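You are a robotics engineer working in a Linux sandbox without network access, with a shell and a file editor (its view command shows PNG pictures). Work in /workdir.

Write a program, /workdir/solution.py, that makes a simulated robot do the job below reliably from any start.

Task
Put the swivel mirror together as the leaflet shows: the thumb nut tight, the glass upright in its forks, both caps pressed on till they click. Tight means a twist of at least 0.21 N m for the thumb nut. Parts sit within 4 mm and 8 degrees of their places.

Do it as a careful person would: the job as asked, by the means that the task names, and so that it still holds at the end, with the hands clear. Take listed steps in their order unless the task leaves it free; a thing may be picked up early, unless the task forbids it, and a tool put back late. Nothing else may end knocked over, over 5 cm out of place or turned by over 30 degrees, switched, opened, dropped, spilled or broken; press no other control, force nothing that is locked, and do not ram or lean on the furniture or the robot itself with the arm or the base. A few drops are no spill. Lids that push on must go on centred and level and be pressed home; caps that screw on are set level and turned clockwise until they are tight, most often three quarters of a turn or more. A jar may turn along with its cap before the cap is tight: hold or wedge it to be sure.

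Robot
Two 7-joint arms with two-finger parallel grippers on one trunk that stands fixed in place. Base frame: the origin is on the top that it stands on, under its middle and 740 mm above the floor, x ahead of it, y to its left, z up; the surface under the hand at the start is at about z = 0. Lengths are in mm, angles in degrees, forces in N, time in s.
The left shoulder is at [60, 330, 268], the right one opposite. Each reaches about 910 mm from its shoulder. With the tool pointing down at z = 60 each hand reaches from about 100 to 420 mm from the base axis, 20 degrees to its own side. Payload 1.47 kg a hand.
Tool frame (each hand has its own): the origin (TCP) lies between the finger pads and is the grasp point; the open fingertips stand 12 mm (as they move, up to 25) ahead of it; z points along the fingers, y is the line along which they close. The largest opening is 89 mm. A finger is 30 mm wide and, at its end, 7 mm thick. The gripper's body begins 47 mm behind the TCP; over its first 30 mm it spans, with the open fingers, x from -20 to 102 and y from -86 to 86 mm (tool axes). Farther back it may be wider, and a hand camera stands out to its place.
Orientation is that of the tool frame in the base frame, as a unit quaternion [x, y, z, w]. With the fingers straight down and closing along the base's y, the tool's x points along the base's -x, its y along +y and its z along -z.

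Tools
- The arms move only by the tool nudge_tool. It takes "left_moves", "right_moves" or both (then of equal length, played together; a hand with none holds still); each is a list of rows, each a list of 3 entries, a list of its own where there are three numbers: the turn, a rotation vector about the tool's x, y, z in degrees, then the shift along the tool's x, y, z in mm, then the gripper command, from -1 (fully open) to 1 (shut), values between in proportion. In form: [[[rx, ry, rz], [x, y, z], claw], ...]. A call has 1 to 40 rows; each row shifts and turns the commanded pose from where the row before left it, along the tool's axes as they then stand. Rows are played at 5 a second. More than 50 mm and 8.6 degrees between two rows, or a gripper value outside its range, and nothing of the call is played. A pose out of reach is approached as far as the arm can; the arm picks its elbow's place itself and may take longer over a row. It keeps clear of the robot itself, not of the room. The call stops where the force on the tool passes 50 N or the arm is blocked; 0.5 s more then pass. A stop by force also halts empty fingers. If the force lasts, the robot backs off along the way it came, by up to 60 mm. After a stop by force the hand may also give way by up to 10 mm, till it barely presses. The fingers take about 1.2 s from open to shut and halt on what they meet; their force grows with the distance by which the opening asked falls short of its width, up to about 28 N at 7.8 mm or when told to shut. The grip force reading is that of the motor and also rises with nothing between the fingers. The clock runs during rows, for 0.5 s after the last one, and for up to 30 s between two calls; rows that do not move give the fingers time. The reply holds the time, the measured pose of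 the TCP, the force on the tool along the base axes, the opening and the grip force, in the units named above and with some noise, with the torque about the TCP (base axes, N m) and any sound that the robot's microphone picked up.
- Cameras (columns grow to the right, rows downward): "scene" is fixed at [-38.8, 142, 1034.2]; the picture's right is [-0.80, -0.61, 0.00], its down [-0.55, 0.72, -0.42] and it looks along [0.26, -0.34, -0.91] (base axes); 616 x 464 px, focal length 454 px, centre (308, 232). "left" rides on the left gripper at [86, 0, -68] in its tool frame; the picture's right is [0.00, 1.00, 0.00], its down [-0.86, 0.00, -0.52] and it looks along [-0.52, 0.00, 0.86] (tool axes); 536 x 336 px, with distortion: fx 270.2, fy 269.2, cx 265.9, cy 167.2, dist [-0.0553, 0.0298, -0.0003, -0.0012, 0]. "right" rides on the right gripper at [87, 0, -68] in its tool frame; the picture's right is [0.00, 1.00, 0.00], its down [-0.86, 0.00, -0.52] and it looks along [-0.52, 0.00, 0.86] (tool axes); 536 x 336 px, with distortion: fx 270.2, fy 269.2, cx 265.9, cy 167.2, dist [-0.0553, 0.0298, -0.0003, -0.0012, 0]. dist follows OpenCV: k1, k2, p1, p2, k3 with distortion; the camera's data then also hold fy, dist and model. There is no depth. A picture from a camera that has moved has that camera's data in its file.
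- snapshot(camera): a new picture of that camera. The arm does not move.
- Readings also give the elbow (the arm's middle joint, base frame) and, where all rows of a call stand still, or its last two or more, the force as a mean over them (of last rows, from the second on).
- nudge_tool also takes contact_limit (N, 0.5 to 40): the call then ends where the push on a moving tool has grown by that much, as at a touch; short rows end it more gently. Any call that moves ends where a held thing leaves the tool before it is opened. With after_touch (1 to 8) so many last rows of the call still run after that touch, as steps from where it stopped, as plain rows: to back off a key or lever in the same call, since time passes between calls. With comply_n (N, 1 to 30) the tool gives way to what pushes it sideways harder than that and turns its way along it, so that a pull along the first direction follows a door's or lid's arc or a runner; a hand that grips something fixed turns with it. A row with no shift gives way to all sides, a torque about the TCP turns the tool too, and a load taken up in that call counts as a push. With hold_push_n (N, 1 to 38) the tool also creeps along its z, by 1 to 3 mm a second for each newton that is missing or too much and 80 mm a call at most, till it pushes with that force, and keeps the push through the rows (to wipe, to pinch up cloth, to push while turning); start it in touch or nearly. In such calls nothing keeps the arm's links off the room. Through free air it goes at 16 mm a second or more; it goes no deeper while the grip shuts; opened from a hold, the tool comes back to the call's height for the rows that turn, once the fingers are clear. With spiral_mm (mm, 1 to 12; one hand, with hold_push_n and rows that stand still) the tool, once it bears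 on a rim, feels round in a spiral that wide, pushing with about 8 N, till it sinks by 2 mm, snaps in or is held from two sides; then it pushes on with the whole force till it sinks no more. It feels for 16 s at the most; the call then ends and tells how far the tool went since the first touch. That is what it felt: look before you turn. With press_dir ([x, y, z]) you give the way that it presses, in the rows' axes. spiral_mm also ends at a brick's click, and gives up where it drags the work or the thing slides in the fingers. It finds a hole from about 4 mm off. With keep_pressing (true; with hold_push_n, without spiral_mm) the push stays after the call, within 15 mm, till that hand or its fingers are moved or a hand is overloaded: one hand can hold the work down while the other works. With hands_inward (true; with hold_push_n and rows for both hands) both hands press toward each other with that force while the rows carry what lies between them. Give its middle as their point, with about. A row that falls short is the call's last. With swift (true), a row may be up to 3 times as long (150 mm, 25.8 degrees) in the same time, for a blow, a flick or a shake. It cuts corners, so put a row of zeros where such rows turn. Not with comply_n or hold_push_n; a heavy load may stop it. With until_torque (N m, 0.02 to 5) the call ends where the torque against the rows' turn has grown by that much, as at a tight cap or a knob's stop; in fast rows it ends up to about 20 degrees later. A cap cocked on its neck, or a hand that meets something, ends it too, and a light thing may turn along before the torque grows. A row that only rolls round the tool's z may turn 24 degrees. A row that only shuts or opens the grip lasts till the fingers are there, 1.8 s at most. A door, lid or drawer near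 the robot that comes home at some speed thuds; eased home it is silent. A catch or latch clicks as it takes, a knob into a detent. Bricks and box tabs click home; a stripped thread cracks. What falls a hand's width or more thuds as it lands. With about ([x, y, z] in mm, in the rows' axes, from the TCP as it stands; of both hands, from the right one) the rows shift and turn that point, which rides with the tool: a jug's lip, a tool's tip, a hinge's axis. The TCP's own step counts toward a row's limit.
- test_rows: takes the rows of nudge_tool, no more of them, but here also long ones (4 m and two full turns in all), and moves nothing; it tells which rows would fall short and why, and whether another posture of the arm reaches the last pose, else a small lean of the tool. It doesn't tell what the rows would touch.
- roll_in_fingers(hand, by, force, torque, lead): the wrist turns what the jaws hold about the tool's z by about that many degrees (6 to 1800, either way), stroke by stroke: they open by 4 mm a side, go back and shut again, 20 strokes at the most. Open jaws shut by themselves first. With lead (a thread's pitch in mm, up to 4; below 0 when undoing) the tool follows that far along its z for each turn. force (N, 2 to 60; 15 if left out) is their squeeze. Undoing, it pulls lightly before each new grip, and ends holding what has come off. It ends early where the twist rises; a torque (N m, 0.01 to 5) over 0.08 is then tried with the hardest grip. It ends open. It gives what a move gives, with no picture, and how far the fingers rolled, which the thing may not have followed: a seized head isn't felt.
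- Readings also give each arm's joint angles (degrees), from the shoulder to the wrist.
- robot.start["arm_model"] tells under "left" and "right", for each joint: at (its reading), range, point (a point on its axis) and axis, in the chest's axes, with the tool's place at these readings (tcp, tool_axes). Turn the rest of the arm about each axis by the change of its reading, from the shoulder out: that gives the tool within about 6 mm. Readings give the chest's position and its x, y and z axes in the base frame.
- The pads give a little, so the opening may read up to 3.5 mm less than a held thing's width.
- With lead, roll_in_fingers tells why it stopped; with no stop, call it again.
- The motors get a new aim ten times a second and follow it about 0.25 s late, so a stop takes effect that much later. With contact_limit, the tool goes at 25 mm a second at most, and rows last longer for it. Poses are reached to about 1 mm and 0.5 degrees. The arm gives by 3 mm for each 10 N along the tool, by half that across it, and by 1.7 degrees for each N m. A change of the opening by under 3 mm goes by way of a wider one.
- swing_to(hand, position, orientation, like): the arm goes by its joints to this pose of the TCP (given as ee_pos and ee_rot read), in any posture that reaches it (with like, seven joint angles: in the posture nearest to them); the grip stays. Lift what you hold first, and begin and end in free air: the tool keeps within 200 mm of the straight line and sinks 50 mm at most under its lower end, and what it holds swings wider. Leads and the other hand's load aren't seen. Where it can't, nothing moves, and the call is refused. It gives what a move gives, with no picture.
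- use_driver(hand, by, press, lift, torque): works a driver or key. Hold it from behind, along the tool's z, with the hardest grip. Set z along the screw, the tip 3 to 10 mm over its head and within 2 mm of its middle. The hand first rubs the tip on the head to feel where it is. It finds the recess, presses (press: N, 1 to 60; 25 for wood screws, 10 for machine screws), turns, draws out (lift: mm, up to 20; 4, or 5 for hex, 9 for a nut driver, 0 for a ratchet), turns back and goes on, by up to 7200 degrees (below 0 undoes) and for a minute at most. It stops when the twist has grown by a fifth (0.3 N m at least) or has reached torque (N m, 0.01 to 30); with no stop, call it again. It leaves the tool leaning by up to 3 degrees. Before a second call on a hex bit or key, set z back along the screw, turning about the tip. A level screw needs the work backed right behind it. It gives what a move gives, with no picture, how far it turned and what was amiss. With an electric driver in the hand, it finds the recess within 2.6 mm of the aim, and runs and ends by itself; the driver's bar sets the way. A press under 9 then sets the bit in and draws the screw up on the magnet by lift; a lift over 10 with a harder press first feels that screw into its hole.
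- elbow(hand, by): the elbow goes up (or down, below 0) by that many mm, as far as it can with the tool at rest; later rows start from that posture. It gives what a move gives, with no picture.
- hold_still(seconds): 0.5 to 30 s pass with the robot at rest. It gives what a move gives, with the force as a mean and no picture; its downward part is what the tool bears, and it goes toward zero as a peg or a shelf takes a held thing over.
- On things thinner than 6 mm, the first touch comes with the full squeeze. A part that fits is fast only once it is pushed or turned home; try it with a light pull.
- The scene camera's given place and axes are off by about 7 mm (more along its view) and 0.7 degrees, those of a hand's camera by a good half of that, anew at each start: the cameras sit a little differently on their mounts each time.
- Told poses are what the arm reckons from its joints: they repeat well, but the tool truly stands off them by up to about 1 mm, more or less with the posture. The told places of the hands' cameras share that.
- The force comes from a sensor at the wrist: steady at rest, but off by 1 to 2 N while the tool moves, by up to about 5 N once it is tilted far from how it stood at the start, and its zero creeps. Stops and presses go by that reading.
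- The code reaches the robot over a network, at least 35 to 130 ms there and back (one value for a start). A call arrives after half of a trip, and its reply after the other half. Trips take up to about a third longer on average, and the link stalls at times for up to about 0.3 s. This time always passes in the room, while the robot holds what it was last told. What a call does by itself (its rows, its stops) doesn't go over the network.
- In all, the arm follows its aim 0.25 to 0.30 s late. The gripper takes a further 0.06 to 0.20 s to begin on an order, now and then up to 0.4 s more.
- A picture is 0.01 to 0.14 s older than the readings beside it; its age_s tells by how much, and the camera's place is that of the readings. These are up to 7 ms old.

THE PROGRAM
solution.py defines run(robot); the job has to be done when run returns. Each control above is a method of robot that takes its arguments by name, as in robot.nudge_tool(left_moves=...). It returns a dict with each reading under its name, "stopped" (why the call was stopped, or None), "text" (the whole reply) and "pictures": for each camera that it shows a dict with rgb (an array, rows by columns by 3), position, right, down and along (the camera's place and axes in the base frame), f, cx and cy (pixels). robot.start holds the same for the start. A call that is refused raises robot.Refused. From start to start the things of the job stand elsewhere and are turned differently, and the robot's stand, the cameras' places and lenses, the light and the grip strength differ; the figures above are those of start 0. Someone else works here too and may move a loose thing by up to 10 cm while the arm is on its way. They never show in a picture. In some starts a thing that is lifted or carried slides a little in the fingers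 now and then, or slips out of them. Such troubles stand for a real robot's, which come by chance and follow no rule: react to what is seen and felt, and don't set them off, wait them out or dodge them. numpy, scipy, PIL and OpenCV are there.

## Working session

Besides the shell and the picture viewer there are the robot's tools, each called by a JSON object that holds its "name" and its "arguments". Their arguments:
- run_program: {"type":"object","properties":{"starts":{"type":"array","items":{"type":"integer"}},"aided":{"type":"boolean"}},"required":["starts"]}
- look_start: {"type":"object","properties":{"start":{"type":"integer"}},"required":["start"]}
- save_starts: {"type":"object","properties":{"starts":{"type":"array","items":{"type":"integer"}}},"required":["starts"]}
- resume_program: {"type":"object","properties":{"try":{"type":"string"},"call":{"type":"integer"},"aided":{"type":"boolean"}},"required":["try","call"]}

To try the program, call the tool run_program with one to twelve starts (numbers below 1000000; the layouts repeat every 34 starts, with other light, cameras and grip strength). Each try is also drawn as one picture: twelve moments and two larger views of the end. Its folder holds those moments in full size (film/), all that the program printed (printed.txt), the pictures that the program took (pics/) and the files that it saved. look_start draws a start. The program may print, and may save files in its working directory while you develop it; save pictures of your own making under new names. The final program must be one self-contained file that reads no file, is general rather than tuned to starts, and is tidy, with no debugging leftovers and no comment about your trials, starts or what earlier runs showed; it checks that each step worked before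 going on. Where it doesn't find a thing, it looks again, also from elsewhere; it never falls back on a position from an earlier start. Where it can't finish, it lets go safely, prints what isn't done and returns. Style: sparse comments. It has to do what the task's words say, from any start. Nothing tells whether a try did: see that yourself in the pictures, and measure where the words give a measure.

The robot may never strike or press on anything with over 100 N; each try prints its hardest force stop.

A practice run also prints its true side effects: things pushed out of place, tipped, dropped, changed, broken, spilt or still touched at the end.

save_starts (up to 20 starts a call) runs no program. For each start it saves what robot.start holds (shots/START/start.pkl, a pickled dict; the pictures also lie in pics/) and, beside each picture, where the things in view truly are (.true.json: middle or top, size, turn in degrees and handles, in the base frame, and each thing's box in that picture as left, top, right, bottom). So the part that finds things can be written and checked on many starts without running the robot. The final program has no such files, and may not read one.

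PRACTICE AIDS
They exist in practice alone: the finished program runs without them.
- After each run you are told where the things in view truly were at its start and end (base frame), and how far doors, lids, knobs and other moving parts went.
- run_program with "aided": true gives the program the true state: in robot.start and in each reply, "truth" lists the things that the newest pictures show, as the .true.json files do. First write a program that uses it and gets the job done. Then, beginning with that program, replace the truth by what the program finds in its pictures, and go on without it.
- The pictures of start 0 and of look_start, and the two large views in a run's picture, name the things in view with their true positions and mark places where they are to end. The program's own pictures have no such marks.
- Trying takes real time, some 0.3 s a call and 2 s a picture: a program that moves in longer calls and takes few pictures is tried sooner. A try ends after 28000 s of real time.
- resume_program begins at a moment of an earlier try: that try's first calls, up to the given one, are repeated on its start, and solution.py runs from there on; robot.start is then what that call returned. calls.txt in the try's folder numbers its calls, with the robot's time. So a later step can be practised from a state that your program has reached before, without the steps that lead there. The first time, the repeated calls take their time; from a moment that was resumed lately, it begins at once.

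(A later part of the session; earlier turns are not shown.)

```bash
cd /workdir && cat src/d_parts.py src/e_view.py
```

```text
# ---------------------------------------------------------------- the things on the table

TABLE, PALE, PINK, WOOD, GOLD, DARK = range(6)
ROD_TOP, POST_SPAN, POST_LENGTH, THREAD_PITCH = 124.0, 74.0, 115.0, 1.25
TILTS = (0, 15, 30, 42, 55, -15, -32)


@dataclass(eq=False)
class Kind:
    """Shapes are given standing upright on z = 0, long side along x."""
    name: str
    colour: int
    solids: list
    marks: tuple = ()           # holes and flat faces whose outlines show
    is_round: bool = True
    width: float = 0.0          # between the fingers
    low: float = 0.0            # height of the fingertips on it
    yaws: tuple = tuple(range(0, 360, 15))
    tilts: tuple = TILTS        # of the hand that fits it
    balls: tuple = ()           # its bulk when carried
    falls: tuple = ()           # angles about x at which it can come to lie

    @cached_property
    def corners(self):
        return np.vstack([solid.corners for solid in self.solids])

    @property
    def height(self):
        return self.corners[:, 2].max()

    def grounded(self, pose):
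        return raised(pose, -carry(pose, self.corners)[:, 2].min())


def hoop(radius, count):
    return [(radius * math.cos(a), radius * math.sin(a)) for a in np.arange(count) * 2 * math.pi / count]


def prong(side, z0, z1):
    arc = [(8 * math.sin(a), side * 8 * math.cos(a), z) for a in np.linspace(-1.12, 1.12, 13) for z in (z0, z1)]
    return Solid(frame((0, side * 5.5, (z0 + z1) / 2)), (5.5, 2, (z1 - z0) / 2), False, np.array(arc))


def underside(radius, height):
    return lathe((radius, -height)).at(spin(X * 180))


class Tray(Solid):
    """The dish, with the groove between its hub and its rim."""

    def groove(self, points):
        p = carry(inv(self.pose), points)
        return np.minimum(18 - np.abs(norm(p[..., :2]) - 31), p[..., 2] + 3.5)

    def distance(self, points):
        return np.maximum(super().distance(points), self.groove(points))

    def hides(self, points, eye):
        return super().hides(points, eye) & (self.groove(points) < 0)


FOOT = Kind("foot", PALE, [lathe((61.3, 7.6), (12, 18)), drum(4, 18, ROD_TOP)])
DISH = Kind("dish", PINK, [lathe((49.8, 0), (54.1, 15), shape=Tray)], (lathe((4.3, 18)),), width=24, low=6.5,
            tilts=(42, 55), balls=[(x, y, 12, 11) for x, y in [(0, 0), *hoop(22, 6), *hoop(44, 16)]])
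SLEEVE = Kind("sleeve", PALE, [drum(11, 0, 60)], (lathe((4.3, 60)), underside(4.3, 0)), width=22, low=30,
              balls=[(0, 0, z, 12) for z in (12, 30, 50)], falls=(90,))
BAR = Kind("cross bar", PINK, [box(175.6, 22, 0, 16)],
           (lathe((4.4, 16)), *(box(6.5, 12.5, 16, 16, x) for x in (-POST_SPAN, POST_SPAN))), is_round=False,
           width=22, low=3, yaws=(0, 180), balls=[(x, 0, 11, 11) for x in range(-80, 81, 16)], falls=(90, -90))
NUT = Kind("thumb nut", GOLD, [drum(14.7, 4, 15), replace(drum(9, 0, 4), outlined=False)],
           (lathe((4.1, 15)), lathe((14.7, 15)), underside(4.1, 0), underside(9, 4), underside(14.7, 4)),
           width=28.5, low=2.5, tilts=(0,), balls=[(0, 0, 15, 15)], falls=(90, 180))
POST = Kind("post", PALE, [drum(8, 15, 94), box(6, 12, 0, 15), *(prong(s, 94, POST_LENGTH) for s in (-1, 1))],
            tuple(prong(s, POST_LENGTH, POST_LENGTH) for s in (-1, 1)), is_round=False, width=16, low=66,
            balls=[(0, 0, z, 9) for z in range(9, 110, 11)])
GLASS = Kind("glass", PINK,
             [lathe((57.4, -7), (60, -4.2), (60, 4.2), (57.4, 7)).at(frame(Z * 60, turn(X * 90))),
              *(drum(3, 65, 83).at(frame(Z * 60, turn(Y * side))) for side in (-90, 90))],
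             is_round=False, width=14, low=92, yaws=(0, 180),
             balls=[(x, 0, 60 + z, 9) for x, z in hoop(52, 24) + hoop(26, 8)]
             + [(x, 0, 60, 5) for x in (-79, -68, 68, 79)])
CAP = Kind("cap", GOLD, [lathe((11, 0), (11, 14), (10.3, 16.7), (8.4, 19.2), (5.5, 20.9), (1.9, 21.9))],
           (underside(8.3, 0),), width=23, low=3, tilts=(0, 15, -15), balls=[(0, 0, 12, 12)], falls=(90, 117, 180))
POST_HOLDER = Kind("post holder", WOOD, [box(120, 50, 0, 18)], is_round=False)
GLASS_HOLDER = Kind("glass holder", WOOD, [box(108, 44, 0, 30)], is_round=False)
LEAFLET = Kind("leaflet", PALE, [box(420, 6, 0, 325).at(frame((0, -94, 0), turn(X * -35.5)))], is_round=False)


class Thing:
    """Its pose is None while unknown; it goes along with the thing that it is on."""

    def __init__(self, kind, on=None, local=None):
        self.kind, self.name, self.on, self.local = kind, kind.name, on, local
        self.lost = on is None
        self.level = 0.0        # height at which it was found
        self.leeway = 0.0       # grows each time it seemed to have moved but had not

    @property
    def pose(self):
        if self.on is None or self.local is None:
            return self.local
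        return None if self.on.pose is None else self.on.pose @ self.local

    @pose.setter
    def pose(self, pose):
        self.local = pose if self.on is None else inv(self.on.pose) @ pose

    @property
    def root(self):
        return self if self.on is None else self.on.root

    def lose(self, near):
        self.on, self.local, self.lost = None, frame(near * (1, 1, 0)), True
        self.level = self.leeway = 0.0

    def rests_on(self, base):
        return self.on is not None and (self.on is base or self.on.rests_on(base))

    @property
    def solids(self):
        pose = self.pose
        return [] if pose is None else [solid.at(pose) for solid in self.kind.solids]

    @property
    def shapes(self):
        marks = [mark.at(self.pose) for mark in self.kind.marks]
        return [solid for solid in self.solids if solid.outlined] + [mark for mark in marks if mark.pose[2, 2] > -0.5]


# ---------------------------------------------------------------- pictures

def log_colour(rgb):
    red, green, blue = np.log(cv2.GaussianBlur(rgb.astype(np.float32), (0, 0), 0.6) + 12).transpose(2, 0, 1)
    return np.dstack([red - green, blue - green, green])


def told_pose(picture):
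    axes = np.array([picture[key] for key in ("right", "down", "along")], float).T
    return frame(picture["position"], Rotation.from_matrix(axes).as_matrix())


def finger_solids(opening):
    tip, pad = tip_reach(opening), opening / 2
    return [solid for side in (-1, 1) for solid in (box(33, 12, tip - 40, tip + 2, y=side * (pad + 4.3)),
                                                    box(33, 20, tip - 60, tip - 20, y=side * (pad + 9)),
                                                    box(33, 50, -90, tip - 42, y=side * (pad + 24)))]


class Camera:
    def __init__(self, picture, tool):
        self.focal = np.array([picture["f"], picture.get("fy", picture["f"])], float)
        self.centre = np.array([picture["cx"], picture["cy"]], float)
        self.dist = np.array(picture.get("dist", np.zeros(5)), float)
        self.size = np.array(picture["rgb"].shape[1::-1])
        self.told = self.mount = inv(tool) @ told_pose(picture)
        self.table = None

    def learn_table(self, pictures):
        """The table top is the bluest large surface; colours are judged against it."""
        colours = np.vstack([log_colour(rgb)[::4, ::4].reshape(-1, 3) for rgb in pictures])
        colours = colours[colours[:, 2] > np.median(colours[:, 2]) - 0.35]
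        blueness = colours[:, 1] - colours[:, 0]
        self.table = np.median(colours[blueness > np.percentile(blueness, 60)], 0)


class View:
    """What a hand's camera shows, or would show, from one pose of the tool."""

    def __init__(self, camera, tool, opening, rgb=None, load=()):
        self.camera, self.tool, self.opening, self.rgb = camera, tool, opening, rgb
        self.in_hand = [solid.at(tool) for solid in (*finger_solids(opening), *load)]

    @property
    def pose(self):
        return self.tool @ self.camera.mount

    @cached_property
    def classes(self):
        red, blue, light = (log_colour(self.rgb) - self.camera.table).transpose(2, 0, 1)
        depth, hue = np.hypot(red, blue), np.degrees(np.arctan2(-blue, red))
        return np.select([(depth > 0.22) & (np.abs(hue) < 28), (depth > 0.27) & (hue > 57) & (hue < 100),
                          (depth > 0.3) & (hue > 28) & (hue < 100), (light < -0.6) & (depth > 0.06), depth < 0.085],
                         [PINK, GOLD, WOOD, DARK, TABLE], PALE).astype(np.uint8)

    @cached_property
    def tones(self):
        mix = np.array([[0.2, 0.3, 0.1], [1, -1, 0], [0, -1, 1]], np.float32)
        return cv2.GaussianBlur(self.rgb.astype(np.float32), (0, 0), 0.6) @ mix.T

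    def local(self, points):
        pose = self.pose
        return (points - pose[:3, 3]) @ pose[:3, :3]

    def project(self, points):
        local = self.local(points)
        x, y = np.moveaxis(local[..., :2] / np.maximum(local[..., 2:], 5), -1, 0)
        k1, k2, p1, p2, k3 = self.camera.dist
        r = np.minimum(x * x + y * y, 2.0)
        scale = 1 + r * (k1 + r * (k2 + r * k3)) + 2 * (p1 * y + p2 * x)
        return np.stack([x * scale + p2 * r, y * scale + p1 * r], -1) * self.camera.focal + self.camera.centre

    def at_height(self, pixels, height):
        flat = (np.array(pixels, float).reshape(-1, 1, 2) - self.camera.centre) / self.camera.focal
        flat = cv2.undistortPoints(flat, np.eye(3), self.camera.dist)[:, 0]
        rays, eye = np.c_[flat, np.ones(len(flat))] @ self.pose[:3, :3].T, self.pose[:3, 3]
        return eye + rays * ((height - eye[2]) / np.minimum(rays[:, 2:], -0.05))

    def sees(self, points, solids=()):
        """Which points are in the picture and not behind the fingers or the solids."""
        pixels = self.project(points)
        seen = (pixels > 3).all(1) & (pixels < self.camera.size - 4).all(1) & (self.local(points)[:, 2] > 20)
        for solid in (*self.in_hand, *solids):
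            if seen.any():
                seen[seen] = ~solid.hides(points[seen], self.pose[:3, 3])
        return seen

    def classes_at(self, points):
        seen, found = self.sees(points), np.full(len(points), -1)
        columns, rows = np.rint(self.project(points[seen])).astype(int).T
        found[seen] = self.classes[rows, columns]
        return found

    def without(self, colour, solids):
        """A copy for finding that colour, blind to it on the solids and with the pink parts as background."""
        view, pixels = copy(self), np.argwhere(self.classes == colour)
        view.classes = np.where((self.classes == PINK) & (colour != PINK), TABLE, self.classes)
        if len(pixels):
            rows, columns = pixels[~self.sees(self.at_height(pixels[:, ::-1], 0), solids)].T
            view.classes[rows, columns] = DARK
        return view

    def blobs(self, colour):
        mask = cv2.morphologyEx((self.classes == colour).astype(np.uint8), cv2.MORPH_OPEN, np.ones((3, 3)))
        count, labels, stats, _ = cv2.connectedComponentsWithStats(mask)
        for label, (left, top, width, height, _) in enumerate(stats[1:], 1):
            yield np.argwhere(labels[top:top + height, left:left + width] == label)[:, ::-1] + (left, top)

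    def overlap(self, solid, colour):
        """How well the colour fills the solid's outline, how much table is round it, and the weight of this."""
        hull = cv2.convexHull(self.project(solid.corners).astype(np.float32))[:, 0]
        area = cv2.contourArea(hull)
        rim = int(np.clip(math.sqrt(area) * 0.35, 4, 25))
        bounds = np.clip([hull.min(0) - rim, hull.max(0) + rim + 2], 0, self.camera.size)
        (left, top), (right, bottom) = bounds.astype(int)
        if area < 4 or right <= left or bottom <= top:
            return 0.0, 0.0, 0.0
        classes = self.classes[top:bottom, left:right]
        fine = np.zeros((3 * (bottom - top), 3 * (right - left)), np.uint8)
        cv2.fillConvexPoly(fine, np.rint((hull - (left, top)) * 3 + 1).astype(np.int32), 1)
        inside = np.ascontiguousarray(fine[1::3, 1::3])
        within = np.bincount(classes[inside > 0], minlength=6)
        around = np.bincount(classes[cv2.dilate(inside, np.ones((2 * rim + 1,) * 2, np.uint8)) > inside], minlength=6)
        known = 0.7 * (within[colour] + within[TABLE]) + 0.3 * (within.sum() - within[DARK])
        return (within[colour] / max(known + around[colour], 1), around[TABLE] / max(around.sum() - around[DARK], 1),
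                known / math.sqrt(area))

    def outline(self, shape, solids):
        """Visible points on the shape's outline, with their outward directions in the picture."""
        local = self.local(shape.corners)
        if local[:, 2].min() < 5:
            return np.zeros((0, 3)), np.zeros((0, 2))
        flat = local[:, :2] / local[:, 2:] * self.camera.focal
        order = cv2.convexHull(flat.astype(np.float32), returnPoints=False)[:, 0]
        order = np.r_[order, order[0]]
        run = np.r_[0, np.cumsum(norm(np.diff(flat[order], axis=0)))]
        stops = np.arange(1, run[-1] - 0.1, 3.0)
        points, nexts = (np.stack([np.interp(at, run, axis) for axis in shape.corners[order].T], 1)
                         for at in (stops, stops + 0.1))
        seen = self.sees(points, [solid for solid in solids if not np.allclose(solid.pose, shape.pose)])
        along = unit(self.project(nexts[seen]) - self.project(points[seen]))
        return points[seen], along[:, ::-1] * (1, -1)

    def finger_outline(self):
        """The same for the wide open fingers."""
        tip, pad = 10.8, 44.45
        lines = [((15, pad + 2.5, tip), (15, pad + 5.5, tip), Z),
                 ((10, pad - 0.55, tip - 1), (-10, pad - 0.55, tip - 1), -Y),
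                 ((-15, pad + 0.2, tip - 6), (-15, pad + 0.2, tip - 30), -Y),
                 ((15, pad + 7.6, tip - 2), (15, pad + 7.6, tip - 14), Y)]
        points, normals = [], []
        for (first, last, out), side in product(lines, ((1, 1, 1), (1, -1, 1))):
            line = np.linspace(first, last, 8)
            pixels, beside = (self.project(carry(self.tool, p * side)) for p in (line, line + out))
            normal = unit(pixels[-1] - pixels[0])[::-1] * (1, -1)
            points.append(carry(self.tool, line * side))
            normals += [normal * np.sign(normal @ (beside[0] - pixels[0]))] * 8
        return np.vstack(points), np.array(normals)

    def finger_shift(self, brightest):
        """Roughly how far the camera sits from where it is thought to, going by the dark fingers."""
        points, normals = self.finger_outline()
        across = np.arange(-13, 13.1, 0.65)
        shifts = np.array(list(product(across, across, np.arange(-21, 21.1, 1.5))))
        pixels = self.project(points - (shifts @ self.pose[:3, :3].T)[:, None])
        outside, inside = (np.clip(np.rint(pixels + normals * by), 0, self.camera.size - 1).astype(int).T
                           for by in (2, -2))
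        light = np.log(brightest.max(2) + 12.0)
        contrast = np.clip(light[outside[1], outside[0]] - light[inside[1], inside[0]], 0, 0.7)
        return shifts[contrast.sum(0).argmax()]

    def edges(self, points, normals, reach):
        """How far along its normal the best edge near each point lies, and whether there is one."""
        steps = np.arange(-reach - 1, reach + 1.01, 0.5)
        samples = (self.project(points)[:, None] + steps[:, None] * normals[:, None]).astype(np.float32)
        profile = cv2.remap(self.tones, samples[..., 0], samples[..., 1], cv2.INTER_CUBIC,
                            borderMode=cv2.BORDER_REPLICATE)
        slope = norm(profile[:, 2:] - profile[:, :-2])
        before, here, after = slope[:, :-2], slope[:, 1:-1], slope[:, 2:]
        merit = np.where((here >= before) & (here > after), here / (1 + (steps[2:-2] / reach) ** 2), 0)
        best = np.arange(len(points)), merit.argmax(1)
        between = (after[best] - before[best]) / np.maximum(2 * here[best] - before[best] - after[best], 1e-6) / 4
        return steps[2:-2][best[1]] + np.clip(between, -0.25, 0.25), merit[best] > 2.5

    def leverage(self, points, normals, pivot):
        """Pixels that the points move along their normals for each mm and degree about the pivot."""
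        pixels = self.project(points)
        shifts = np.stack([((self.project(points + 0.1 * axis) - pixels) * normals).sum(1) * 10
                           for axis in pivot[:3, :3].T], 1)
        return np.hstack([shifts, np.radians(np.cross(carry(inv(pivot), points), shifts))])


def twist(values):
    return frame(values[:3], turn(values[3:]))


def robust_step(rows, offsets, weights, values, spreads, scale):
    """Least squares step that discounts outliers and keeps the values within about their spreads."""
    step = np.zeros(len(values))
    for _ in range(6):
        weighted = rows.T * weights / (1 + ((offsets - rows @ step) / scale) ** 2)
        step = np.linalg.solve(weighted @ rows + np.diag(spreads ** -2), weighted @ offsets - values / spreads ** 2)
    return step
```

```bash
cd /workdir && cat src/f_table.py
```

```text
# ---------------------------------------------------------------- finding and measuring

def best_of(pairs):
    return max(pairs, key=lambda pair: pair[0])[1]


def score(kind, pose, views):
    """How well the pictures agree that such a thing stands there on the bare table, 0 to 1."""
    body = kind.solids[0].at(pose)
    fill, bare, weight = np.array([view.overlap(body, kind.colour) for view in views]).T
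    total = weight.sum() + 2
    return fill @ weight / total * min(1.0, bare @ weight / total / 0.35)


def rim_share(pose, views):
    """How much of the upper rim of a glass at that pose looks pink."""
    rim = carry(pose, [(x, 0, 60 + z) for x, z in hoop(58, 48) if z > 0])
    classes = np.concatenate([view.classes_at(rim) for view in views])
    return (classes == PINK).sum() / ((classes >= 0).sum() + 1)


def climb(kind, pose, views):
    """The best scoring pose nearby."""
    best, size = score(kind, pose, views), max(kind.solids[0].half)
    moves = [(X, 0), (-X, 0), (Y, 0), (-Y, 0)]
    if not kind.is_round or lean(pose[:3, 2]) > 45:
        moves += [(0 * X, 80 / size), (0 * X, -80 / size)]
    step = size / 4
    while step > 0.6 + size / 120:
        middle = frame(kind.solids[0].at(pose).pose[:3, 3])
        trials = [middle @ frame(way * step, turn(Z * yaw * step)) @ inv(middle) @ pose for way, yaw in moves]
        scores = [score(kind, trial, views) for trial in trials]
        if max(scores) > best:
            best, pose = max(scores), trials[np.argmax(scores)]
        else:
            step /= 2
    return best, pose


def guesses(kind, rest, views):
    """Poses that would explain patches of the kind's colour."""
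    body = kind.solids[0].at(rest)
    for view in views:
        for blob in view.blobs(kind.colour):
            spots = view.at_height(blob[::len(blob) // 300 + 1], body.pose[2, 3])
            along = np.linalg.eigh(np.cov(spots[:, :2].T))[1][:, 1]
            pose = frame(spots.mean(0), turn(Z * heading(along))) @ frame(-body.pose[:3, 3]) @ rest
            pixels = view.project(kind.solids[0].at(pose).corners).astype(np.float32)
            if 0.2 * len(blob) < cv2.contourArea(cv2.convexHull(pixels)) * 0.4 < 1.8 * len(blob):
                yield pose


def foot_guesses(views):
    """The foot mirrors whatever is round it, so it is found by its rim: each edge votes for a middle."""
    (radius, _, height), borders = FOOT.corners[0], np.arange(-1100, 1101, 4.0)
    votes = 0
    for view in views:
        grey = cv2.GaussianBlur(view.rgb[..., 1], (0, 0), 1)
        edges = cv2.Canny(grey, 12, 24) > 0
        if edges.any():
            pixels = np.argwhere(edges)[:, ::-1]
            slopes = np.stack([cv2.Sobel(grey, cv2.CV_32F, *order, ksize=7)[edges] for order in ((0, 1), (1, 0))], 1)
            points, nexts = (view.at_height(at, height) for at in (pixels, pixels + unit(slopes) * (1, -1)))
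            across = np.cross(unit(nexts - points), Z) * radius
            votes += np.histogram2d(*np.vstack([points + across, points - across]).T[:2], borders)[0]
    votes = cv2.GaussianBlur(votes, (0, 0), 1) - cv2.GaussianBlur(votes, (0, 0), 3)
    for _ in range(7):
        column, row = cv2.minMaxLoc(votes)[3]
        cv2.circle(votes, (column, row), 8, 0, -1)
        yield frame((borders[row] + 2, borders[column] + 2, 0))


def leaflet_guesses(views):
    """The leaflet is where there are small pink patches on paper."""
    spots = []
    for view in views:
        paper = cv2.blur((view.classes == PALE).astype(np.float32), (41, 41))
        middles = [blob.mean(0).astype(int) for blob in view.blobs(PINK)]
        spots += [view.at_height(at, 130)[0] for at in middles if paper[at[1], at[0]] > 0.7]
    for (x, y), yaw in product([(0, 0), *hoop(70, 4)] if spots else [], range(0, 360, 30)):
        yield frame(np.median(spots, 0) + (x, y, -130), turn(Z * yaw))


def matches(kind, poses, views, count):
    """The best few distinct places among the guessed poses, as (score, pose)."""
    chosen = []
    for first, pose in sorted(((score(kind, pose, views), pose) for pose in poses), key=lambda m: -m[0]):
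        if first > 0.2 and len(chosen) < count and all(norm(pose[:3, 3] - p[:3, 3]) > 20 for _, p in chosen):
            chosen.append(climb(kind, pose, views))
    return chosen


FLAT = (5, 5, 0.7, 0, 0, 5)


def align(groups, views, solids, spread=FLAT, pivot=None, reach=6.0, calibrate=False):
    """Moves the first thing of each group till the group's outlines lie on the pictures' edges.

    The spread tells how far it may be off, in mm and degrees about the pivot.
    Returns the share of the outlines that then has an edge.
    """
    cameras = list(dict.fromkeys(view.camera for view in views)) if calibrate else []
    poses, mounts = [group[0].pose for group in groups], [camera.mount for camera in cameras]
    pivots = [frame(pose[:3, 3]) if pivot is None else pivot for pose in poses]
    spreads = np.r_[[*spread] * len(groups) + [4, 4, 4, 0.6, 0.6, 0.6] * len(cameras), 0.3] + 1e-4
    for index, (group, pose) in enumerate(zip(groups, poses)):
        if all(thing.kind.is_round for thing in group) and lean(pose[:3, 2]) < 45:
            spreads[6 * index + 5] = 1e-4
    values = np.zeros(len(spreads))
    for span in (reach, reach * 0.7, max(reach * 0.4, 2), 1.5, 1.5):
        rows, offsets, weights = [], [], []
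        for view in views:
            outlines = [(index, view.outline(shape, solids + [s for thing in group for s in thing.solids]))
                        for index, group in enumerate(groups) for member in group for shape in member.shapes]
            for index, (points, normals) in outlines + [(None, view.finger_outline()) for _ in cameras[:1]]:
                if not len(points):
                    continue
                block = np.zeros((len(points), len(groups) + len(cameras), 6))
                if index is not None:
                    block[:, index] = view.leverage(points, normals, pivots[index] @ frame(values[6 * index:][:3]))
                if calibrate:
                    block[:, len(groups) + cameras.index(view.camera)] = -view.leverage(points, normals, view.pose)
                # The last unknown is by how much blur makes outlines look wider.
                rows.append(np.c_[block.reshape(len(points), -1), np.full(len(points), index is not None)])
                offset, found = view.edges(points, normals, span)
                offsets.append(offset)
                weights.append(found)
        if sum(map(len, rows)) < 12:
            return 0.0
        rows, offsets, weights = np.vstack(rows), np.concatenate(offsets), np.concatenate(weights)
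        step = robust_step(rows, offsets, weights, values, spreads, span / 3)
        values += step
        changes = [twist(v) for v in values[:-1].reshape(-1, 6)]
        for group, pose, about, change in zip(groups, poses, pivots, changes):
            group[0].pose = about @ change @ inv(about) @ pose
        for camera, mount, change in zip(cameras, mounts, changes[len(groups):]):
            camera.mount = mount @ change
    return float(np.mean(weights & (np.abs(offsets - rows @ step) < 1)))


def sightings(kind, height, views, solids):
    """Where such a thing seems to stand upright at that height, as (certainty, pose)."""
    def edge_share(pose):
        return align([[Thing(kind, local=pose)]], views, solids, reach=4)

    def workable(poses):
        return [p for p in poses if norm(p[:3, 3]) < 1100 and clearance(p[None, :3, 3] + Z * 5, 0, solids) > 0]

    if kind is FOOT:
        return [(edge_share(pose) - 0.15, pose) for pose in workable(foot_guesses(views))]
    if kind is LEAFLET:
        return matches(kind, workable(leaflet_guesses(views)), views, 3)
    found = matches(kind, workable(guesses(kind, frame(Z * height), views)), views, 4 if kind is CAP else 3)
    return [(0.6 * value + 0.4 * edge_share(pose), pose) for value, pose in found]


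def floor_under(point, solids):
    """Height of what lies below the point."""
    line = np.linspace(point * (1, 1, 0), point, 200)
    return line[clearance(line[:, None], 0, solids) < 0, 2].max(initial=0)


def fallen_sightings(kind, views, solids):
    """The same for a part that may lie any way up, and lean or lie on other things."""
    def middle_of(pose):
        return kind.solids[0].at(pose).pose[:3, 3]

    def judge(start, spread):
        part = Thing(kind, local=climb(kind, start, views)[1])
        for reach in (10, 4) if kind.colour == PINK else (3, 3):
            share = align([[part]], views, solids, spread, frame(middle_of(part.pose)), reach)
        corners = carry(part.pose, kind.corners)
        leans = norm(part.pose[2, :3] - start[2, :3]) > 0.09
        gap = corners[:, 2].min()
        if leans:
            gap = min(gap, max(clearance(np.vstack(np.linspace(corners, corners.mean(0), 12)), 3, solids), 0))
        else:
            gap -= floor_under(middle_of(part.pose), solids)
        doubt = 0.04 * (spread is not FLAT) + 0.05 * leans + max(abs(gap) - 1.5, 0) / 15
        return 0.3 * score(kind, part.pose, views) + 0.7 * share - doubt, part.pose

    rests = [kind.grounded(spin(X * angle)) for angle in (0, *kind.falls)]
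    poses = [pose for rest in rests for height in range(0, 210, 11)
             for pose in guesses(kind, raised(spin(Z * 90 * kind.is_round) @ rest, height), views)]
    for (_, guess), rest in product(matches(kind, poses, views, 2), rests):
        middle = middle_of(guess)
        for yaw in range(0, 360, 60 if kind.colour == GOLD and abs(rest[2, 2]) < 0.9 else 360):
            pose = frame(middle, turn(Z * (heading(guess[:3, 0]) + yaw))) @ frame(-middle_of(rest)) @ rest
            yield judge(raised(kind.grounded(pose), floor_under(middle, solids)), FLAT)
            yield judge(pose, (5, 5, 5, 7, 7, 7))


class Table:
    """What stands where."""

    def __init__(self, robot_body):
        self.robot_body = robot_body
        self.foot, self.dish, self.sleeve, self.bar, self.nut, self.leaflet = map(
            Thing, (FOOT, DISH, SLEEVE, BAR, NUT, LEAFLET))
        self.holders = [Thing(POST_HOLDER), Thing(GLASS_HOLDER)]
        self.posts = [Thing(POST, self.holders[0], frame((x, 0, 3))) for x in (-32, 32)]
        self.glass = Thing(GLASS, self.holders[1], frame(Z * 4))
        self.caps = [Thing(CAP), Thing(CAP)]
        self.parts = [self.dish, self.sleeve, self.bar, self.nut, *self.posts, self.glass, *self.caps]
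        self.things = [self.foot, *self.holders, self.leaflet, *self.parts]
        self.wall = []
        self.spots = np.zeros((0, 3))

    def solids(self, *skipped):
        return self.wall + [solid for thing in self.things if thing not in skipped for solid in thing.solids]

    def pile(self, base):
        return [base] + [thing for thing in self.things if thing.rests_on(base)]

    def find(self, things, views):
        """Gives those of the things a new pose that the pictures show; the others are lost."""
        def showing(thing):
            covered = thing is self.foot and self.dish.on is thing
            return (DISH, self.dish.local[2, 3]) if covered else (thing.kind, 0)

        found = []
        for kind, height in dict.fromkeys(map(showing, things)):
            for value, pose in sightings(kind, height, views, self.robot_body):
                if value > 0.45:
                    bonus = rim_share(raised(pose, 4), views) if kind is GLASS_HOLDER else 0.05 * (kind is NUT)
                    found.append((value + bonus, pose, kind, height))
        for thing in things:
            thing.lost = True
        for value, pose, kind, height in sorted(found, key=lambda match: -match[0]):
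            thing = next((t for t in things if t.lost and showing(t) == (kind, height)), None)
            others = self.solids(*(t for t in self.things if t.root.lost))
            if thing and clearance(kind.solids[0].at(pose).pose[None, :3, 3], 0, others) > 3:
                if thing is self.foot and thing.pose is not None:
                    pose = frame(pose[:3, 3], thing.pose[:3, :3])
                thing.pose, thing.lost = raised(pose, -height), False
                note('found', thing.name, value, 'next', max([v for v, p, k, _ in found if (k is kind) != (norm((p - pose)[:3, 3]) < 20)] or [0]), pose[:3, 3], heading(pose[:3, 0]))  #D

    def find_again(self, thing, views):
        if thing not in self.parts:
            self.find([thing], views)
            return
        thing.lost = True
        known = [other for other in self.things if not other.root.lost]
        alike = [solid for other in known if other.kind.colour == thing.kind.colour or other is self.leaflet
                 for solid in other.solids]
        views = [view.without(thing.kind.colour, alike + self.wall + self.robot_body) for view in views]
        solids = [solid for other in known for solid in other.solids] + self.robot_body
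        found = [match for match in fallen_sightings(thing.kind, views, solids) if match[0] > 0.58]
        if found:
            thing.pose = best_of(found)
            thing.level, thing.lost = thing.pose[2, 3], False
            note('found again', thing.name, thing.solids[0].pose[:3, 3], *[f'{v:.2f}/{lean(p[:3, 2]):.0f}' for v, p in sorted(found, key=lambda m: -m[0])[:6]])  #D

    @staticmethod
    def best_turn(thing, pivot, axis, points, views):
        """The pose, turned about the pivot's axis, in which the most of a pink thing's points look pink."""
        poses = [pivot @ spin(axis * angle) @ inv(pivot) @ thing.pose for angle in range(-90, 90)]
        classes = np.hstack([view.classes_at(np.vstack([carry(pose, points) for pose in poses])).reshape(180, -1)
                             for view in views])
        votes = 2 * (classes == PINK).sum(1) - (classes >= 0).sum(1)
        return poses[np.argmax(sum(np.roll(votes, by) for by in range(-3, 4)))]

    def find_top(self, views, shoulders):
        """Notes where the table top is bare, and the wall along its edge behind the leaflet."""
        grid = np.stack(np.meshgrid(np.arange(-300, 1000, 10.0), np.arange(-1000, 1000, 10.0), [0.0]), -1)[:, :, 0]
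        classes = np.array([view.classes_at(grid.reshape(-1, 3)) for view in views])
        votes, voters = (m.sum(0).reshape(grid.shape[:2]) for m in (classes == TABLE, classes >= 0))
        self.spots = grid[cv2.erode(np.uint8(votes * 2 > voters), np.ones((15, 15)), borderValue=0) > 0]
        top = grid[cv2.morphologyEx(np.uint8(votes > 0), cv2.MORPH_OPEN, np.ones((9, 9))) > 0]
        if self.leaflet.pose is not None and len(top):
            yaw = heading(self.leaflet.pose[:3, 1])
            yaw += wrap(cv2.minAreaRect(top[:, :2].astype(np.float32))[2] - yaw, 90)
            way = turn(Z * yaw) @ X
            back = (self.leaflet.solids[0].corners @ way).max()
            self.wall = [wall(yaw, max(back + 10, (shoulders @ way).max() + ELBOW_ROOM))]
```

```bash
cd /workdir && cat src/g_plan.py src/h_eyes.py
```

```text
# ---------------------------------------------------------------- planning

PICK_LIFT, HOVER = 60.0, 30.0
PICK_SPARE, PLACE_SPARE = 20.0, 12.0
TUMBLES = ((55, -33), (-33, 55), (42, -33), (-18, 55), (28, -33), (0, 55), (30, 30), (0, 0))    # the hand's tilts
RIGHTED, HALF_WAY, ONLY_MOVED = 0.0, 10.0, 25.0     # costs of what a tumble achieves


@dataclass(eq=False)
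class Seat:
    """Where a part belongs on its base (None: on the table), and how far it slides in to get there."""
    base: Thing
    local: np.ndarray
    depth: float
    loose: bool = False     # the part may topple there

    @property
    def pose(self):
        if self.base is None:
            return self.local
        pose = self.base.pose @ self.local
        return frame(pose[:3, 3], turn(Z * heading(pose[:3, 0])))

    def lift(self, kind):
        return max(self.depth + HOVER, kind.height - kind.low + 20)


@dataclass(eq=False)
class Reach:
    """One way for an arm to hold a part: the tool in the part's frame, and the posture above it."""
    arm: Arm
    cost: float
    grip: np.ndarray
    posture: np.ndarray
    opening: float


@dataclass(eq=False)
class Plan:
    cost: float = np.inf
    pick: Reach = None
    seat: Seat = None


def cheapest(options):
    return min(options, key=lambda option: option.cost, default=None)


@contextmanager
def supposing(parts):
    """Lets the parts be put elsewhere in thought."""
    before = [(part, part.on, part.local) for part in parts]
    try:
        yield
    finally:
        for part, on, local in before:
            part.on, part.local = on, local


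def grip_pose(kind, yaw, tilt):
    axes, slant = aim(yaw, tilt), math.radians(abs(tilt))
    aside = 0 if kind is GLASS else -9 * np.clip(tilt / 30, -1, 1)
    point = Z * (kind.low + 6 * math.cos(slant) + (15 - abs(aside)) * math.sin(slant))
    if kind is GLASS:
        point = Z * 60 - axes[:, 2] * (kind.low - 54)
    return frame(point - axes @ (aside, 0, tip_reach(kind.width) - 6), axes)


def grip_width(kind, grip):
    return kind.height if abs(grip[2, 1]) > 0.7 else kind.width


def corner_grip(kind, pose, yaw, tilt):
    """A shallow grip on a fallen part, which leaves room to set it down turned."""
    axes, slant = aim(yaw, tilt), math.radians(abs(tilt))
    middle = kind.solids[0].at(pose).pose[:3, 3]
    floor = middle[2] if kind is BAR else carry(pose, kind.corners)[:, 2].min()
    height = max(middle[2] - floor, 8)
    aside = -np.sign(tilt) * max(15 - (height - 2.5 - 4 * math.cos(slant)) / max(math.sin(slant), 0.01), 0)
    grip = inv(pose) @ frame((*middle[:2], floor + height), axes)
    return grip @ frame((-aside, 0, 4 - tip_reach(grip_width(kind, grip))))


def tumbles(kind, pose):
    """Ways to tip a fallen part toward upright, as (cost, grip, its pose when let go over the origin)."""
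    flipped = lean(pose[:3, 2]) > 150
    if kind is BAR:
        grips = [corner_grip(kind, pose, heading(pose[:3, 0]) + yaw, tilt) for yaw in (0, 180) for tilt in TILTS]
        ways = [(grip, X * roll) for grip in grips for roll in (-54, 0, 54)]
    else:
        yaws = heading(pose[:3, 2]) + np.arange(0, 360, 30 if flipped else 90)
        grips = [(corner_grip(kind, pose, yaw, first), last - first) for yaw in yaws for first, last in TUMBLES]
        ways = [(grip, grip[:3, 1] * by) for grip, by in grips]
    for grip, turned in ways:
        lie = frame(axes=pose[:3, :3] @ turn(turned)) @ inv(kind.solids[0].pose)
        askew = lean(lie[:3, 2] if 180 in kind.falls else np.abs(lie[:3, 2]))
        width = grip_width(kind, grip)
        tips = box(30, width + PLACE_SPARE + 14, 0, tip_reach(width)).at(lie @ grip).corners
        lie = raised(lie, -min(carry(lie, kind.corners)[:, 2].min(), tips[:, 2].min() - 1))
        if askew < 0.8 * heading((kind.height, kind.width)):
            yield RIGHTED + askew / 6, grip, lie
        elif flipped and askew < 110:
            yield HALF_WAY + abs(askew - 90) / 3, grip, lie
        elif not turned.any():
            yield ONLY_MOVED, grip, lie


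def reaches(arm, pose, grips, lift, opening, solids):
    costs, postures = arm.rate(pose @ np.array(grips), lift, hand_balls(opening), solids)
    return [Reach(arm, *option, opening) for option in zip(costs, grips, postures)]


class Planner:
    def __init__(self, rig, table):
        self.rig, self.table = rig, table
        self.bar_yaw = 0.0

    def seats(self, part):
        table = self.table
        if part.kind is POST:
            seats = [Seat(table.bar, frame((x, 0, 1)), 15) for x in (-POST_SPAN, POST_SPAN)]
        elif part.kind is CAP:
            seats = [Seat(post, frame(Z * (POST_LENGTH - 9)), 9) for post in table.posts]
        elif part.kind is GLASS:
            seats = [Seat(table.bar, frame(Z * 38), 21)]
        else:
            height = {DISH: 18, SLEEVE: 36, BAR: 96, NUT: 120}[part.kind]
            yaw = self.bar_yaw - heading(table.foot.pose[:3, 0])
            seats = [Seat(table.foot, frame(Z * height, turn(Z * yaw)), ROD_TOP - height)]
        return [seat for seat in seats if not any(
            other.kind is part.kind and other.on is seat.base and norm((other.local - seat.local)[:3, 3]) < 20
            for other in table.parts if other is not part)]

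    def spots(self, part, near):
        """Bare places on the table for a part that stands by itself, the nearest first."""
        if part.kind in (POST, GLASS):
            return []
        spots, chosen = self.table.spots, []
        gaps = clearance(spots[:, None] + np.outer((0, 100), Z), 0, self.table.solids(part) + self.rig.body)
        gaps -= max(part.kind.solids[0].half[:2])
        for index in np.argsort(norm(spots - near) - 4 * np.minimum(gaps, 100)):
            if len(chosen) < 12 and gaps[index] > 35 and all(norm(spots[index] - spot) > 90 for spot in chosen):
                chosen.append(spots[index])
        return [Seat(None, frame(spot), 0) for spot in chosen]

    def picks(self, arm, part, grips):
        for spare in (PICK_SPARE, PICK_SPARE / 2):
            opening = grip_width(part.kind, grips[0]) + spare
            options = reaches(arm, part.pose, grips, PICK_LIFT, opening, self.table.solids(part))
            if np.isfinite(cheapest(options).cost):
                break
        return options

    def places(self, arm, part, seat, grips):
        solids = self.table.solids(part, *([seat.base] if part.kind is CAP else []))
        opening = grip_width(part.kind, grips[0]) + PLACE_SPARE
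        return reaches(arm, seat.pose, grips, seat.lift(part.kind), opening, solids)

    def delivery(self, arm, seat):
        """The best reach to the seat with the part as it now sits in the hand."""
        yaws = (0, -10, 10) if seat.loose else range(0, 360, 15 if arm.load.kind.is_round else 180)
        options = self.places(arm, arm.load, seat, [spin(seat.pose[2, :3] * yaw) @ inv(arm.load_pose) for yaw in yaws])
        for reach in options if seat.base else ():
            if arm.load.kind is NUT and lean(-arm.load_pose[:3, 2]) > 4:
                reach.cost = np.inf
            if arm.load.kind is CAP:
                # The camera sees the post better from outside than over the glass.
                reach.cost -= (seat.pose @ reach.grip)[:2, 0] @ unit((seat.pose - self.table.foot.pose)[:2, 3])
        return cheapest(options)

    def direct(self, part, seats):
        """The best way to one of the seats with a single grip."""
        kind, best = part.kind, Plan()
        keys = np.array(kind.yaws) % 180 * (not kind.is_round)
        tilts = kind.tilts if seats[0].base else TILTS
        for tilt, arm in product(tilts, self.rig.arms):
            extra = (abs(tilt) - tilts[0]) / (12 if tilt > 0 else 7)
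            if best.cost < extra + 2.5:
                continue
            grips = [grip_pose(kind, yaw, tilt) for yaw in kind.yaws]
            picks = self.picks(arm, part, grips)
            for seat in seats if cheapest(picks).cost + extra + 1 < best.cost else ():
                costs = np.array([place.cost for place in self.places(arm, part, seat, grips)])
                best = cheapest([best] + [Plan(pick.cost + costs[keys == key].min() + extra, pick, seat)
                                          for pick, key in zip(picks, keys)])
        return best

    def tumble(self, part):
        """A move that tips a fallen part toward upright, or at least lays it where that can be done."""
        kind, arms, best = part.kind, self.rig.arms, Plan()
        spots, yaws = self.spots(part, part.pose[:3, 3]), np.array([spin(Z * yaw) for yaw in range(0, 360, 20)])

        def by_yaw(arm, spot, lie, grip):
            opening = grip_width(kind, grip) + PLACE_SPARE
            return arm.rate(spot.local @ yaws @ lie @ grip, PICK_LIFT, hand_balls(opening), self.table.solids(part))[0]

        options = [(self.picks(arm, part, [grip])[0], extra, lie)
                   for extra, grip, lie in tumbles(kind, part.pose) for arm in arms]
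        for pick, extra, lie in sorted(options, key=lambda option: option[0].cost + option[1])[:5]:
            rest = kind.grounded(lie)
            nexts = [way for way in tumbles(kind, rest) if way[0] < extra >= HALF_WAY]
            nexts = sorted(nexts, key=lambda way: way[0])[:2]
            for rank, spot in enumerate(spots):
                costs = pick.cost + extra + rank / 2
                if costs + 2 + len(nexts) < best.cost:
                    costs += by_yaw(pick.arm, spot, lie, pick.grip)
                    costs += np.min([by_yaw(arm, spot, rest, grip) for _, grip, _ in nexts for arm in arms] or [0], 0)
                    seat = Seat(None, spot.local @ yaws[costs.argmin()] @ lie, 0, True)
                    best = cheapest([best, Plan(costs.min(), pick, seat)])
        return best

    def plan(self, part):
        """The next move of the part: to its seat, or to a spot from where a better grip gets it there."""
        if lean(part.pose[:3, 2]) > 45:
            return self.tumble(part)
        seats = self.seats(part)
        best = self.direct(part, seats)
        for spot in self.spots(part, (part.pose + seats[0].pose)[:3, 3] / 2) if best.cost > 16 else ():
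            first = self.direct(part, [spot])
            if first.cost + 8 < best.cost:
                with supposing([part]):
                    part.on, part.local = None, spot.local
                    first.cost += self.direct(part, seats).cost + 6
                best = cheapest([best, first])
            if best.cost < 16:
                break
        return best

    def can_shift(self, part):
        grips = [grip_pose(part.kind, yaw, tilt) for yaw in part.kind.yaws for tilt in TILTS]
        return part.on is None and part.pose is not None and any(
            cheapest(self.picks(arm, part, grips)).cost < 15 for arm in self.rig.arms)

    def choose_bar_yaw(self):
        """Turns the bar the way that leaves the most room for the parts that follow it."""
        parts = self.table.parts[2:]
        yaws, totals = range(0, 180, 20), []
        for self.bar_yaw in yaws:
            totals.append(0.0)
            with supposing(parts):
                for part in parts:
                    seats = self.seats(part)
                    plan = Plan() if part.pose is None else self.direct(part, seats)
                    totals[-1] += min(plan.cost, 25 if plan.cost > 25 and self.can_shift(part) else 80)
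                    seat = plan.seat or seats[0]
                    part.on, part.local = seat.base, seat.local
        note('bar yaws', np.array(totals))  #D
        # Tightening the nut may take the bar along a little.
        self.bar_yaw = yaws[np.argmin(totals + 0.5 * np.roll(totals, 1))]


# ---------------------------------------------------------------- looking

SLIDE = (1.5, 0, 4, 0, 1.5, 0)      # how a part may slide between the pads
SIDEWAYS = (1, 0, 0, 0, 0, 0)
ROLL = (0.5, 0.5, 0.5, 0, 0, 4)


class Eyes:
    """Keeps track of the things with the hands' cameras."""

    def __init__(self, rig, table):
        self.rig, self.table = rig, table
        self.cameras = {arm: Camera(rig.robot.start["pictures"][arm.name], arm.pose) for arm in rig.arms}

    def view(self, arm, tool, rgb=None):
        load = [solid.at(arm.load_pose) for solid in arm.load.kind.solids] if arm.load else ()
        return View(self.cameras[arm], tool, arm.opening, rgb, load)

    def look(self, arm):
        self.rig.settle()
        picture = self.rig.robot.snapshot(camera=arm.name)["pictures"][arm.name]
        # The camera's axes are told more finely than the tool's.
        axes = (told_pose(picture) @ inv(self.cameras[arm].told))[:3, :3]
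        keep(self, arm, axes)  #D
        return self.view(arm, frame(arm.pose[:3, 3], axes), picture["rgb"])

    def survey(self):
        """Looks all round with both hands, finds the things and learns how the cameras sit."""
        table, views = self.table, []
        unknown = [box(3000, 3000, 0, 275), wall(0, 690)]
        for arm in self.rig.arms:
            arm.rise(max(345 - arm.pose[2, 3], 1), 40)
            # There may be a wall on any side where the arm isn't out already.
            walls = [wall(arm.side * 90, abs(arm.chain.shoulder[1]) + ELBOW_ROOM), wall(arm.side * 45, 600)]
            if clearance(*arm.balls(arm.posture, arm.tool_balls()), walls) > -25:
                unknown += walls
        for yaw in (-155, -65, 25, 115):
            for arm in sorted(self.rig.arms, key=lambda a: a.side * a.pose[1, 3]):
                goal = frame((400, arm.side * 245, 370), aim(arm.side * yaw))[None]
                with suppress(NoWay):
                    arm.travel(arm.chain.solve(goal, arm.chain.elbow_up(goal))[0][0], unknown)
                views.append(self.look(arm))
        self.calibrate(views)
        table.find_top(views, np.array([arm.chain.shoulder for arm in self.rig.arms]))
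        note("wall", *[(round(heading(w.pose[:3, 0])), round(w.pose[:3, 3] @ w.pose[:3, 0] - 300)) for w in table.wall], len(table.spots))  #D

    def calibrate(self, views):
        table = self.table
        for camera in self.cameras.values():
            own = [view for view in views if view.camera is camera]
            camera.learn_table([view.rgb for view in own])
            camera.mount = camera.mount @ frame(own[0].finger_shift(np.max([view.rgb for view in own], 0)))
        large = [table.dish, table.bar, *table.holders]
        for things, reach in (large, 10), ([t for t in table.things if t.on is None], 4):
            table.find(things, views)
            marks = [thing for thing in things if not thing.lost and thing.kind is not LEAFLET]
            quality = align([[thing] for thing in marks], views, table.solids(*marks) + self.rig.body,
                            (10, 10, 0, 0, 0, 5), reach=reach, calibrate=True)
            note('calibrated', quality, *[np.r_[d[:3, 3], turn_of(d[:3, :3])] for d in (inv(c.told) @ c.mount for c in self.cameras.values())])  #D

    def peer(self, arms, goals, points, weights, earlier=()):
        """Takes a picture from that one of the tool poses which shows the most of the points."""
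        solids, options = self.table.solids(), []
        for arm in arms:
            for goal, cost, posture in zip(goals, *arm.rate(goals, 0, arm.tool_balls(), solids)):
                if np.isfinite(cost):
                    view = self.view(arm, goal)
                    cost -= 15 * view.sees(points, solids + self.rig.body) @ weights / weights.sum()
                    cost += sum(max(0, 5 - norm((view.pose - old.pose)[:3, 3]) / 40) for old in earlier)
                    cost += np.abs(posture - arm.posture).max() / 80 + 8 * bool(arm.load)
                    options.append((cost, arm, posture))
        for _, arm, posture in sorted(options, key=lambda option: option[0])[:5]:
            with suppress(NoWay):
                arm.travel(posture, solids)
                return [self.look(arm)]
        return []

    def viewpoints(self, target, tilts, distances):
        eye = self.cameras[self.rig.arms[0]].mount
        return [frame(target, aim(yaw, tilt)) @ frame(-carry(eye, (0, -0.15 * far, far)))
                for yaw, tilt, far in product(range(0, 360, 30), tilts, distances)]

    def inspect(self, thing, earlier):
        """Takes a close, slanted picture of the thing from a new side."""
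        points = carry(thing.pose, thing.kind.corners) + Z
        near = 215 + norm(np.ptp(points, axis=0)) / 2
        goals = self.viewpoints(points.mean(0), (-18, 0, 55), (near, near + 70))
        return self.peer(self.rig.arms, goals, points, np.ones(len(points)), earlier)

    def seek(self, thing):
        """Searches outward from where the thing was, till two close pictures agree on it."""
        table, views, close = self.table, [], []
        points = np.array(list(product(range(-100, 901, 30), range(-810, 811, 30), [20.0])))
        points = points[clearance(points[:, None], 0, table.solids(*table.pile(thing)) + self.rig.body) > 0]
        former = X * 300 if thing.pose is None else thing.pose[:3, 3]
        weights = 1 / (1 + (norm(points - former) / 150) ** 3)
        for _ in range(22):
            new = [] if thing.lost else self.inspect(thing, close)
            close = close[-1:] + new if new else []
            if not new:
                target = points[weights.argmax()]
                new = self.peer(self.rig.arms, self.viewpoints(target, (0, 25, 50), (320, 430)), points, weights, views)
                weights[norm(points - target) < 120] *= 0.5
            for view in new:
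                views.append(view)
                weights[view.classes_at(points) == TABLE] *= 0.15
                table.find_again(thing, views[-3:])
            if not thing.lost and sum(view.sees(thing.pose[None, :3, 3])[0] for view in close) == 2:
                if table.bar.on is thing:
                    self.find_bar(views[-3:])
                thing.leeway += 0.15 * (norm(thing.pose[:3, 3] - former) < 6)
                return
        thing.lost = True

    def fit(self, thing, views, spread=FLAT, **options):
        table = self.table
        pile, glass = table.pile(thing), table.glass
        others = table.solids(*pile) + self.rig.body
        if glass.on is table.bar and thing is not glass:
            # In its forks the glass swivels: it tells little about the rest and may hide more of it.
            pile = [member for member in pile if member is not glass]
            others.append(drum(61, -20, 20).at(glass.solids[0].pose))
        if thing.on is None:
            thing.pose = raised(thing.pose, thing.level - thing.pose[2, 3])
        before = thing.pose  #D
        quality = align([pile], views, others, spread, **options)
        note('  fit', thing.name, 'q', quality, 'at', thing.pose[:3, 3], heading(thing.pose[:3, 0]), 'moved', (thing.pose - before)[:3, 3], turn_of(thing.pose[:3, :3] @ before[:3, :3].T), 'bare', self.bare_share(thing.root, views))  #D
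        return quality

    def bare_share(self, thing, views):
        """How much of the thing's place in the pictures shows the table instead."""
        table = self.table
        thing = table.dish if table.dish.on is thing else thing
        body = thing.solids[0]
        middle = body.pose[:3, 3]
        points = np.vstack([middle + (body.corners - middle) * share for share in (0.3, 0.5, 0.7)])
        others = table.solids(thing) + self.rig.body
        classes = np.concatenate([view.classes_at(points[view.sees(points, others)]) for view in views])
        return (classes == TABLE).sum() / max(len(classes), len(points) / 2)

    def measure(self, thing, views):
        """Refines where the thing's pile stands, and notes which things have left their places."""
        root, before = thing.root, thing.root.pose
        for other in self.table.things:
            if other.on is None and other.pose is not None and other.kind is not LEAFLET:
                if norm((other.pose - before)[:3, 3]) < 250 and self.bare_share(other, views) > 0.8 + other.leeway:
                    other.lost = True
        evidence = self.fit(root, views, reach=10) - self.bare_share(root, views) / 2
        if evidence + root.leeway < (0.75 if root.kind.colour == PINK else 0.45):
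            root.pose, root.lost = before, True
        for other in self.table.things:
            if other.lost and other.pose is not None:
                raise Trouble(f"the {other.name} is not where it was")

    def find_bar(self, views):
        """Finds how the bar is turned on the rod, unless it still is as it was."""
        bar, found = self.table.bar, []
        points = [(side * x, y, 16) for side in (-1, 1) for x in range(22, 86, 7) for y in (-8.5, 8.5)]
        coarse = self.table.best_turn(bar, bar.pose, Z, points, views)
        for bar.pose in bar.pose, coarse, coarse @ spin(Z * -8), coarse @ spin(Z * 8):
            found.append((self.fit(bar, views, (0, 0, 0, 0, 0, 5)), bar.pose))
        bar.pose = best_of(found)

    def measure_seat(self, arm, seat):
        """Looks at how the part sits in the hand and at its seat, past the part if need be; gives the seat's pose."""
        views, base = [self.look(arm)], seat.base
        self.follow_slide(arm, views[0])
        if base is None:
            return seat.pose
        points = np.vstack([solid.corners for thing in self.table.pile(base) for solid in thing.solids])
        note('  seat seen', views[0].sees(points).mean())  #D
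        posture, goals = arm.posture, []
        if base.kind is POST:
            axis = frame(seat.pose[:3, 3])
            goals = [raised(axis, 40) @ spin(Z * yaw) @ inv(axis) @ arm.pose for yaw in (-120, -70, 70, 120)]
        elif views[0].sees(points).mean() < 0.15:
            goals = [frame((x, y, z)) @ arm.pose for x, y in hoop(70, 8) + hoop(125, 12) for z in (10, 60)]
        if goals:
            views += self.peer([arm], goals, points + Z, np.ones(len(points)))
        self.measure(base, views)
        if goals:
            arm.travel(posture, self.table.solids(), seat.lift(arm.load.kind))
        with supposing([base]):
            if base.kind is BAR:
                self.fit(base, views, (1, 1, 0, 0, 0, 2), reach=3)
            elif base.kind is POST:
                self.fit(base, views, (2, 2, 0, 1, 1, 2), pivot=raised(base.pose, POST_LENGTH))
                # The camera's errors cancel in the picture that shows both the cap and the post.
                self.fit(base, views[:1], (0.5, 0.5, 0, 0, 0, 0), reach=2)
            return seat.pose

    def gauge(self, arm, view, pose, spread, reach, pivot=None):
        """How well and where the picture shows the held part, in the tool frame."""
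        view = View(view.camera, view.tool, view.opening, view.rgb)
        held = Thing(arm.load.kind, local=view.tool @ pose)
        pivot = pad_pose(view.opening) if pivot is None else pivot
        quality = align([[held]], [view], [], spread, view.tool @ pivot, reach)
        return quality, inv(view.tool) @ held.pose

    def note_grip(self, arm):
        """Measures the gripped part while it still stands, so that its height is known."""
        view = self.look(arm)
        arm.load_pose = self.gauge(arm, view, arm.load_pose, SIDEWAYS, 5)[1]
        arm.load_bias = inv(arm.load_pose) @ self.gauge(arm, view, arm.load_pose, SLIDE, 4)[1]

    def follow_slide(self, arm, view):
        """Notes how far the held part has sunk, tipped or rolled between the pads."""
        pads, seen = pad_pose(view.opening), arm.load_pose @ arm.load_bias
        found = [(self.gauge(arm, view, seen, SIDEWAYS, 4)[0] + 0.08, arm.load_pose)]
        for sunk, tipped in product(range(0, 16, 3), (0, -10, 10)):
            guess = frame(-sunk * view.tool[2, :3]) @ pads @ spin(Y * tipped) @ inv(pads) @ seen
            quality, pose = self.gauge(arm, view, guess, SLIDE, 6)
            found.append((quality - sunk / 300 - abs(tipped) / 100, pose @ inv(arm.load_bias)))
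        before = arm.load_pose  #D
        arm.load_pose = self.gauge(arm, view, best_of(found), SIDEWAYS, 4)[1]
        if arm.load.kind is POST:
            quality, pose = self.gauge(arm, view, arm.load_pose, ROLL, 4, arm.load_pose @ frame(Z * 75))
            rolled = heading((inv(arm.load_pose) @ pose)[:3, 0])
            note('  rolled', rolled, quality)  #D
            if quality > 0.7 and abs(rolled) > 2.5:
                arm.load_pose = arm.load_pose @ spin(Z * rolled)
        note('  slide', arm.load.name, 'q', found[0][0], max(q for q, _ in found), (arm.load_pose - before)[:3, 3], turn_of(arm.load_pose[:3, :3] @ before[:3, :3].T)[1])  #D

    def confirm(self, arm, part):
        """Whether the part shows in its place, from here or from elsewhere."""
        views = [self.look(arm)]
        for _ in range(3):
            if self.shows_seated(part, views[-1:]):
                return True
            views += self.inspect(part, views)
        return self.shows_seated(part, views)

    def shows_seated(self, part, views):
        self.fit(part.root, views)
        if part.kind is GLASS:
            return self.fit_glass(views) > 0.5
        with supposing([part]):
            seat = part.pose
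            quality = self.fit(part, views, (1, 1, 1, 1, 1, 1), reach=4)
            return quality > 0.5 and norm((part.pose - seat)[:3, 3]) < 4

    def fit_glass(self, views):
        """Follows how the glass has swivelled in its forks."""
        glass = self.table.glass
        pins = glass.pose @ frame(Z * 60)
        glass.pose = self.table.best_turn(glass, pins, X, [(x, y, 60 + z) for x, z in hoop(59, 48) for y in (-4, 4)],
                                          views)
        self.fit(glass, views, (0, 0, 0, 5, 0, 0), pivot=pins)
        return self.fit(glass, views, (0.5, 0.5, 0, 5, 0, 0), pivot=pins)

    def glass_tilt(self, arm):
        """By how many degrees the glass leans, about the bar's length."""
        glass, views = self.table.glass, [self.look(arm)]
        self.measure(glass, views)
        if self.fit_glass(views) < 0.4:
            raise Trouble("the glass doesn't show in its forks")
        return wrap(turn_of(glass.local[:3, :3])[0], 180)
```

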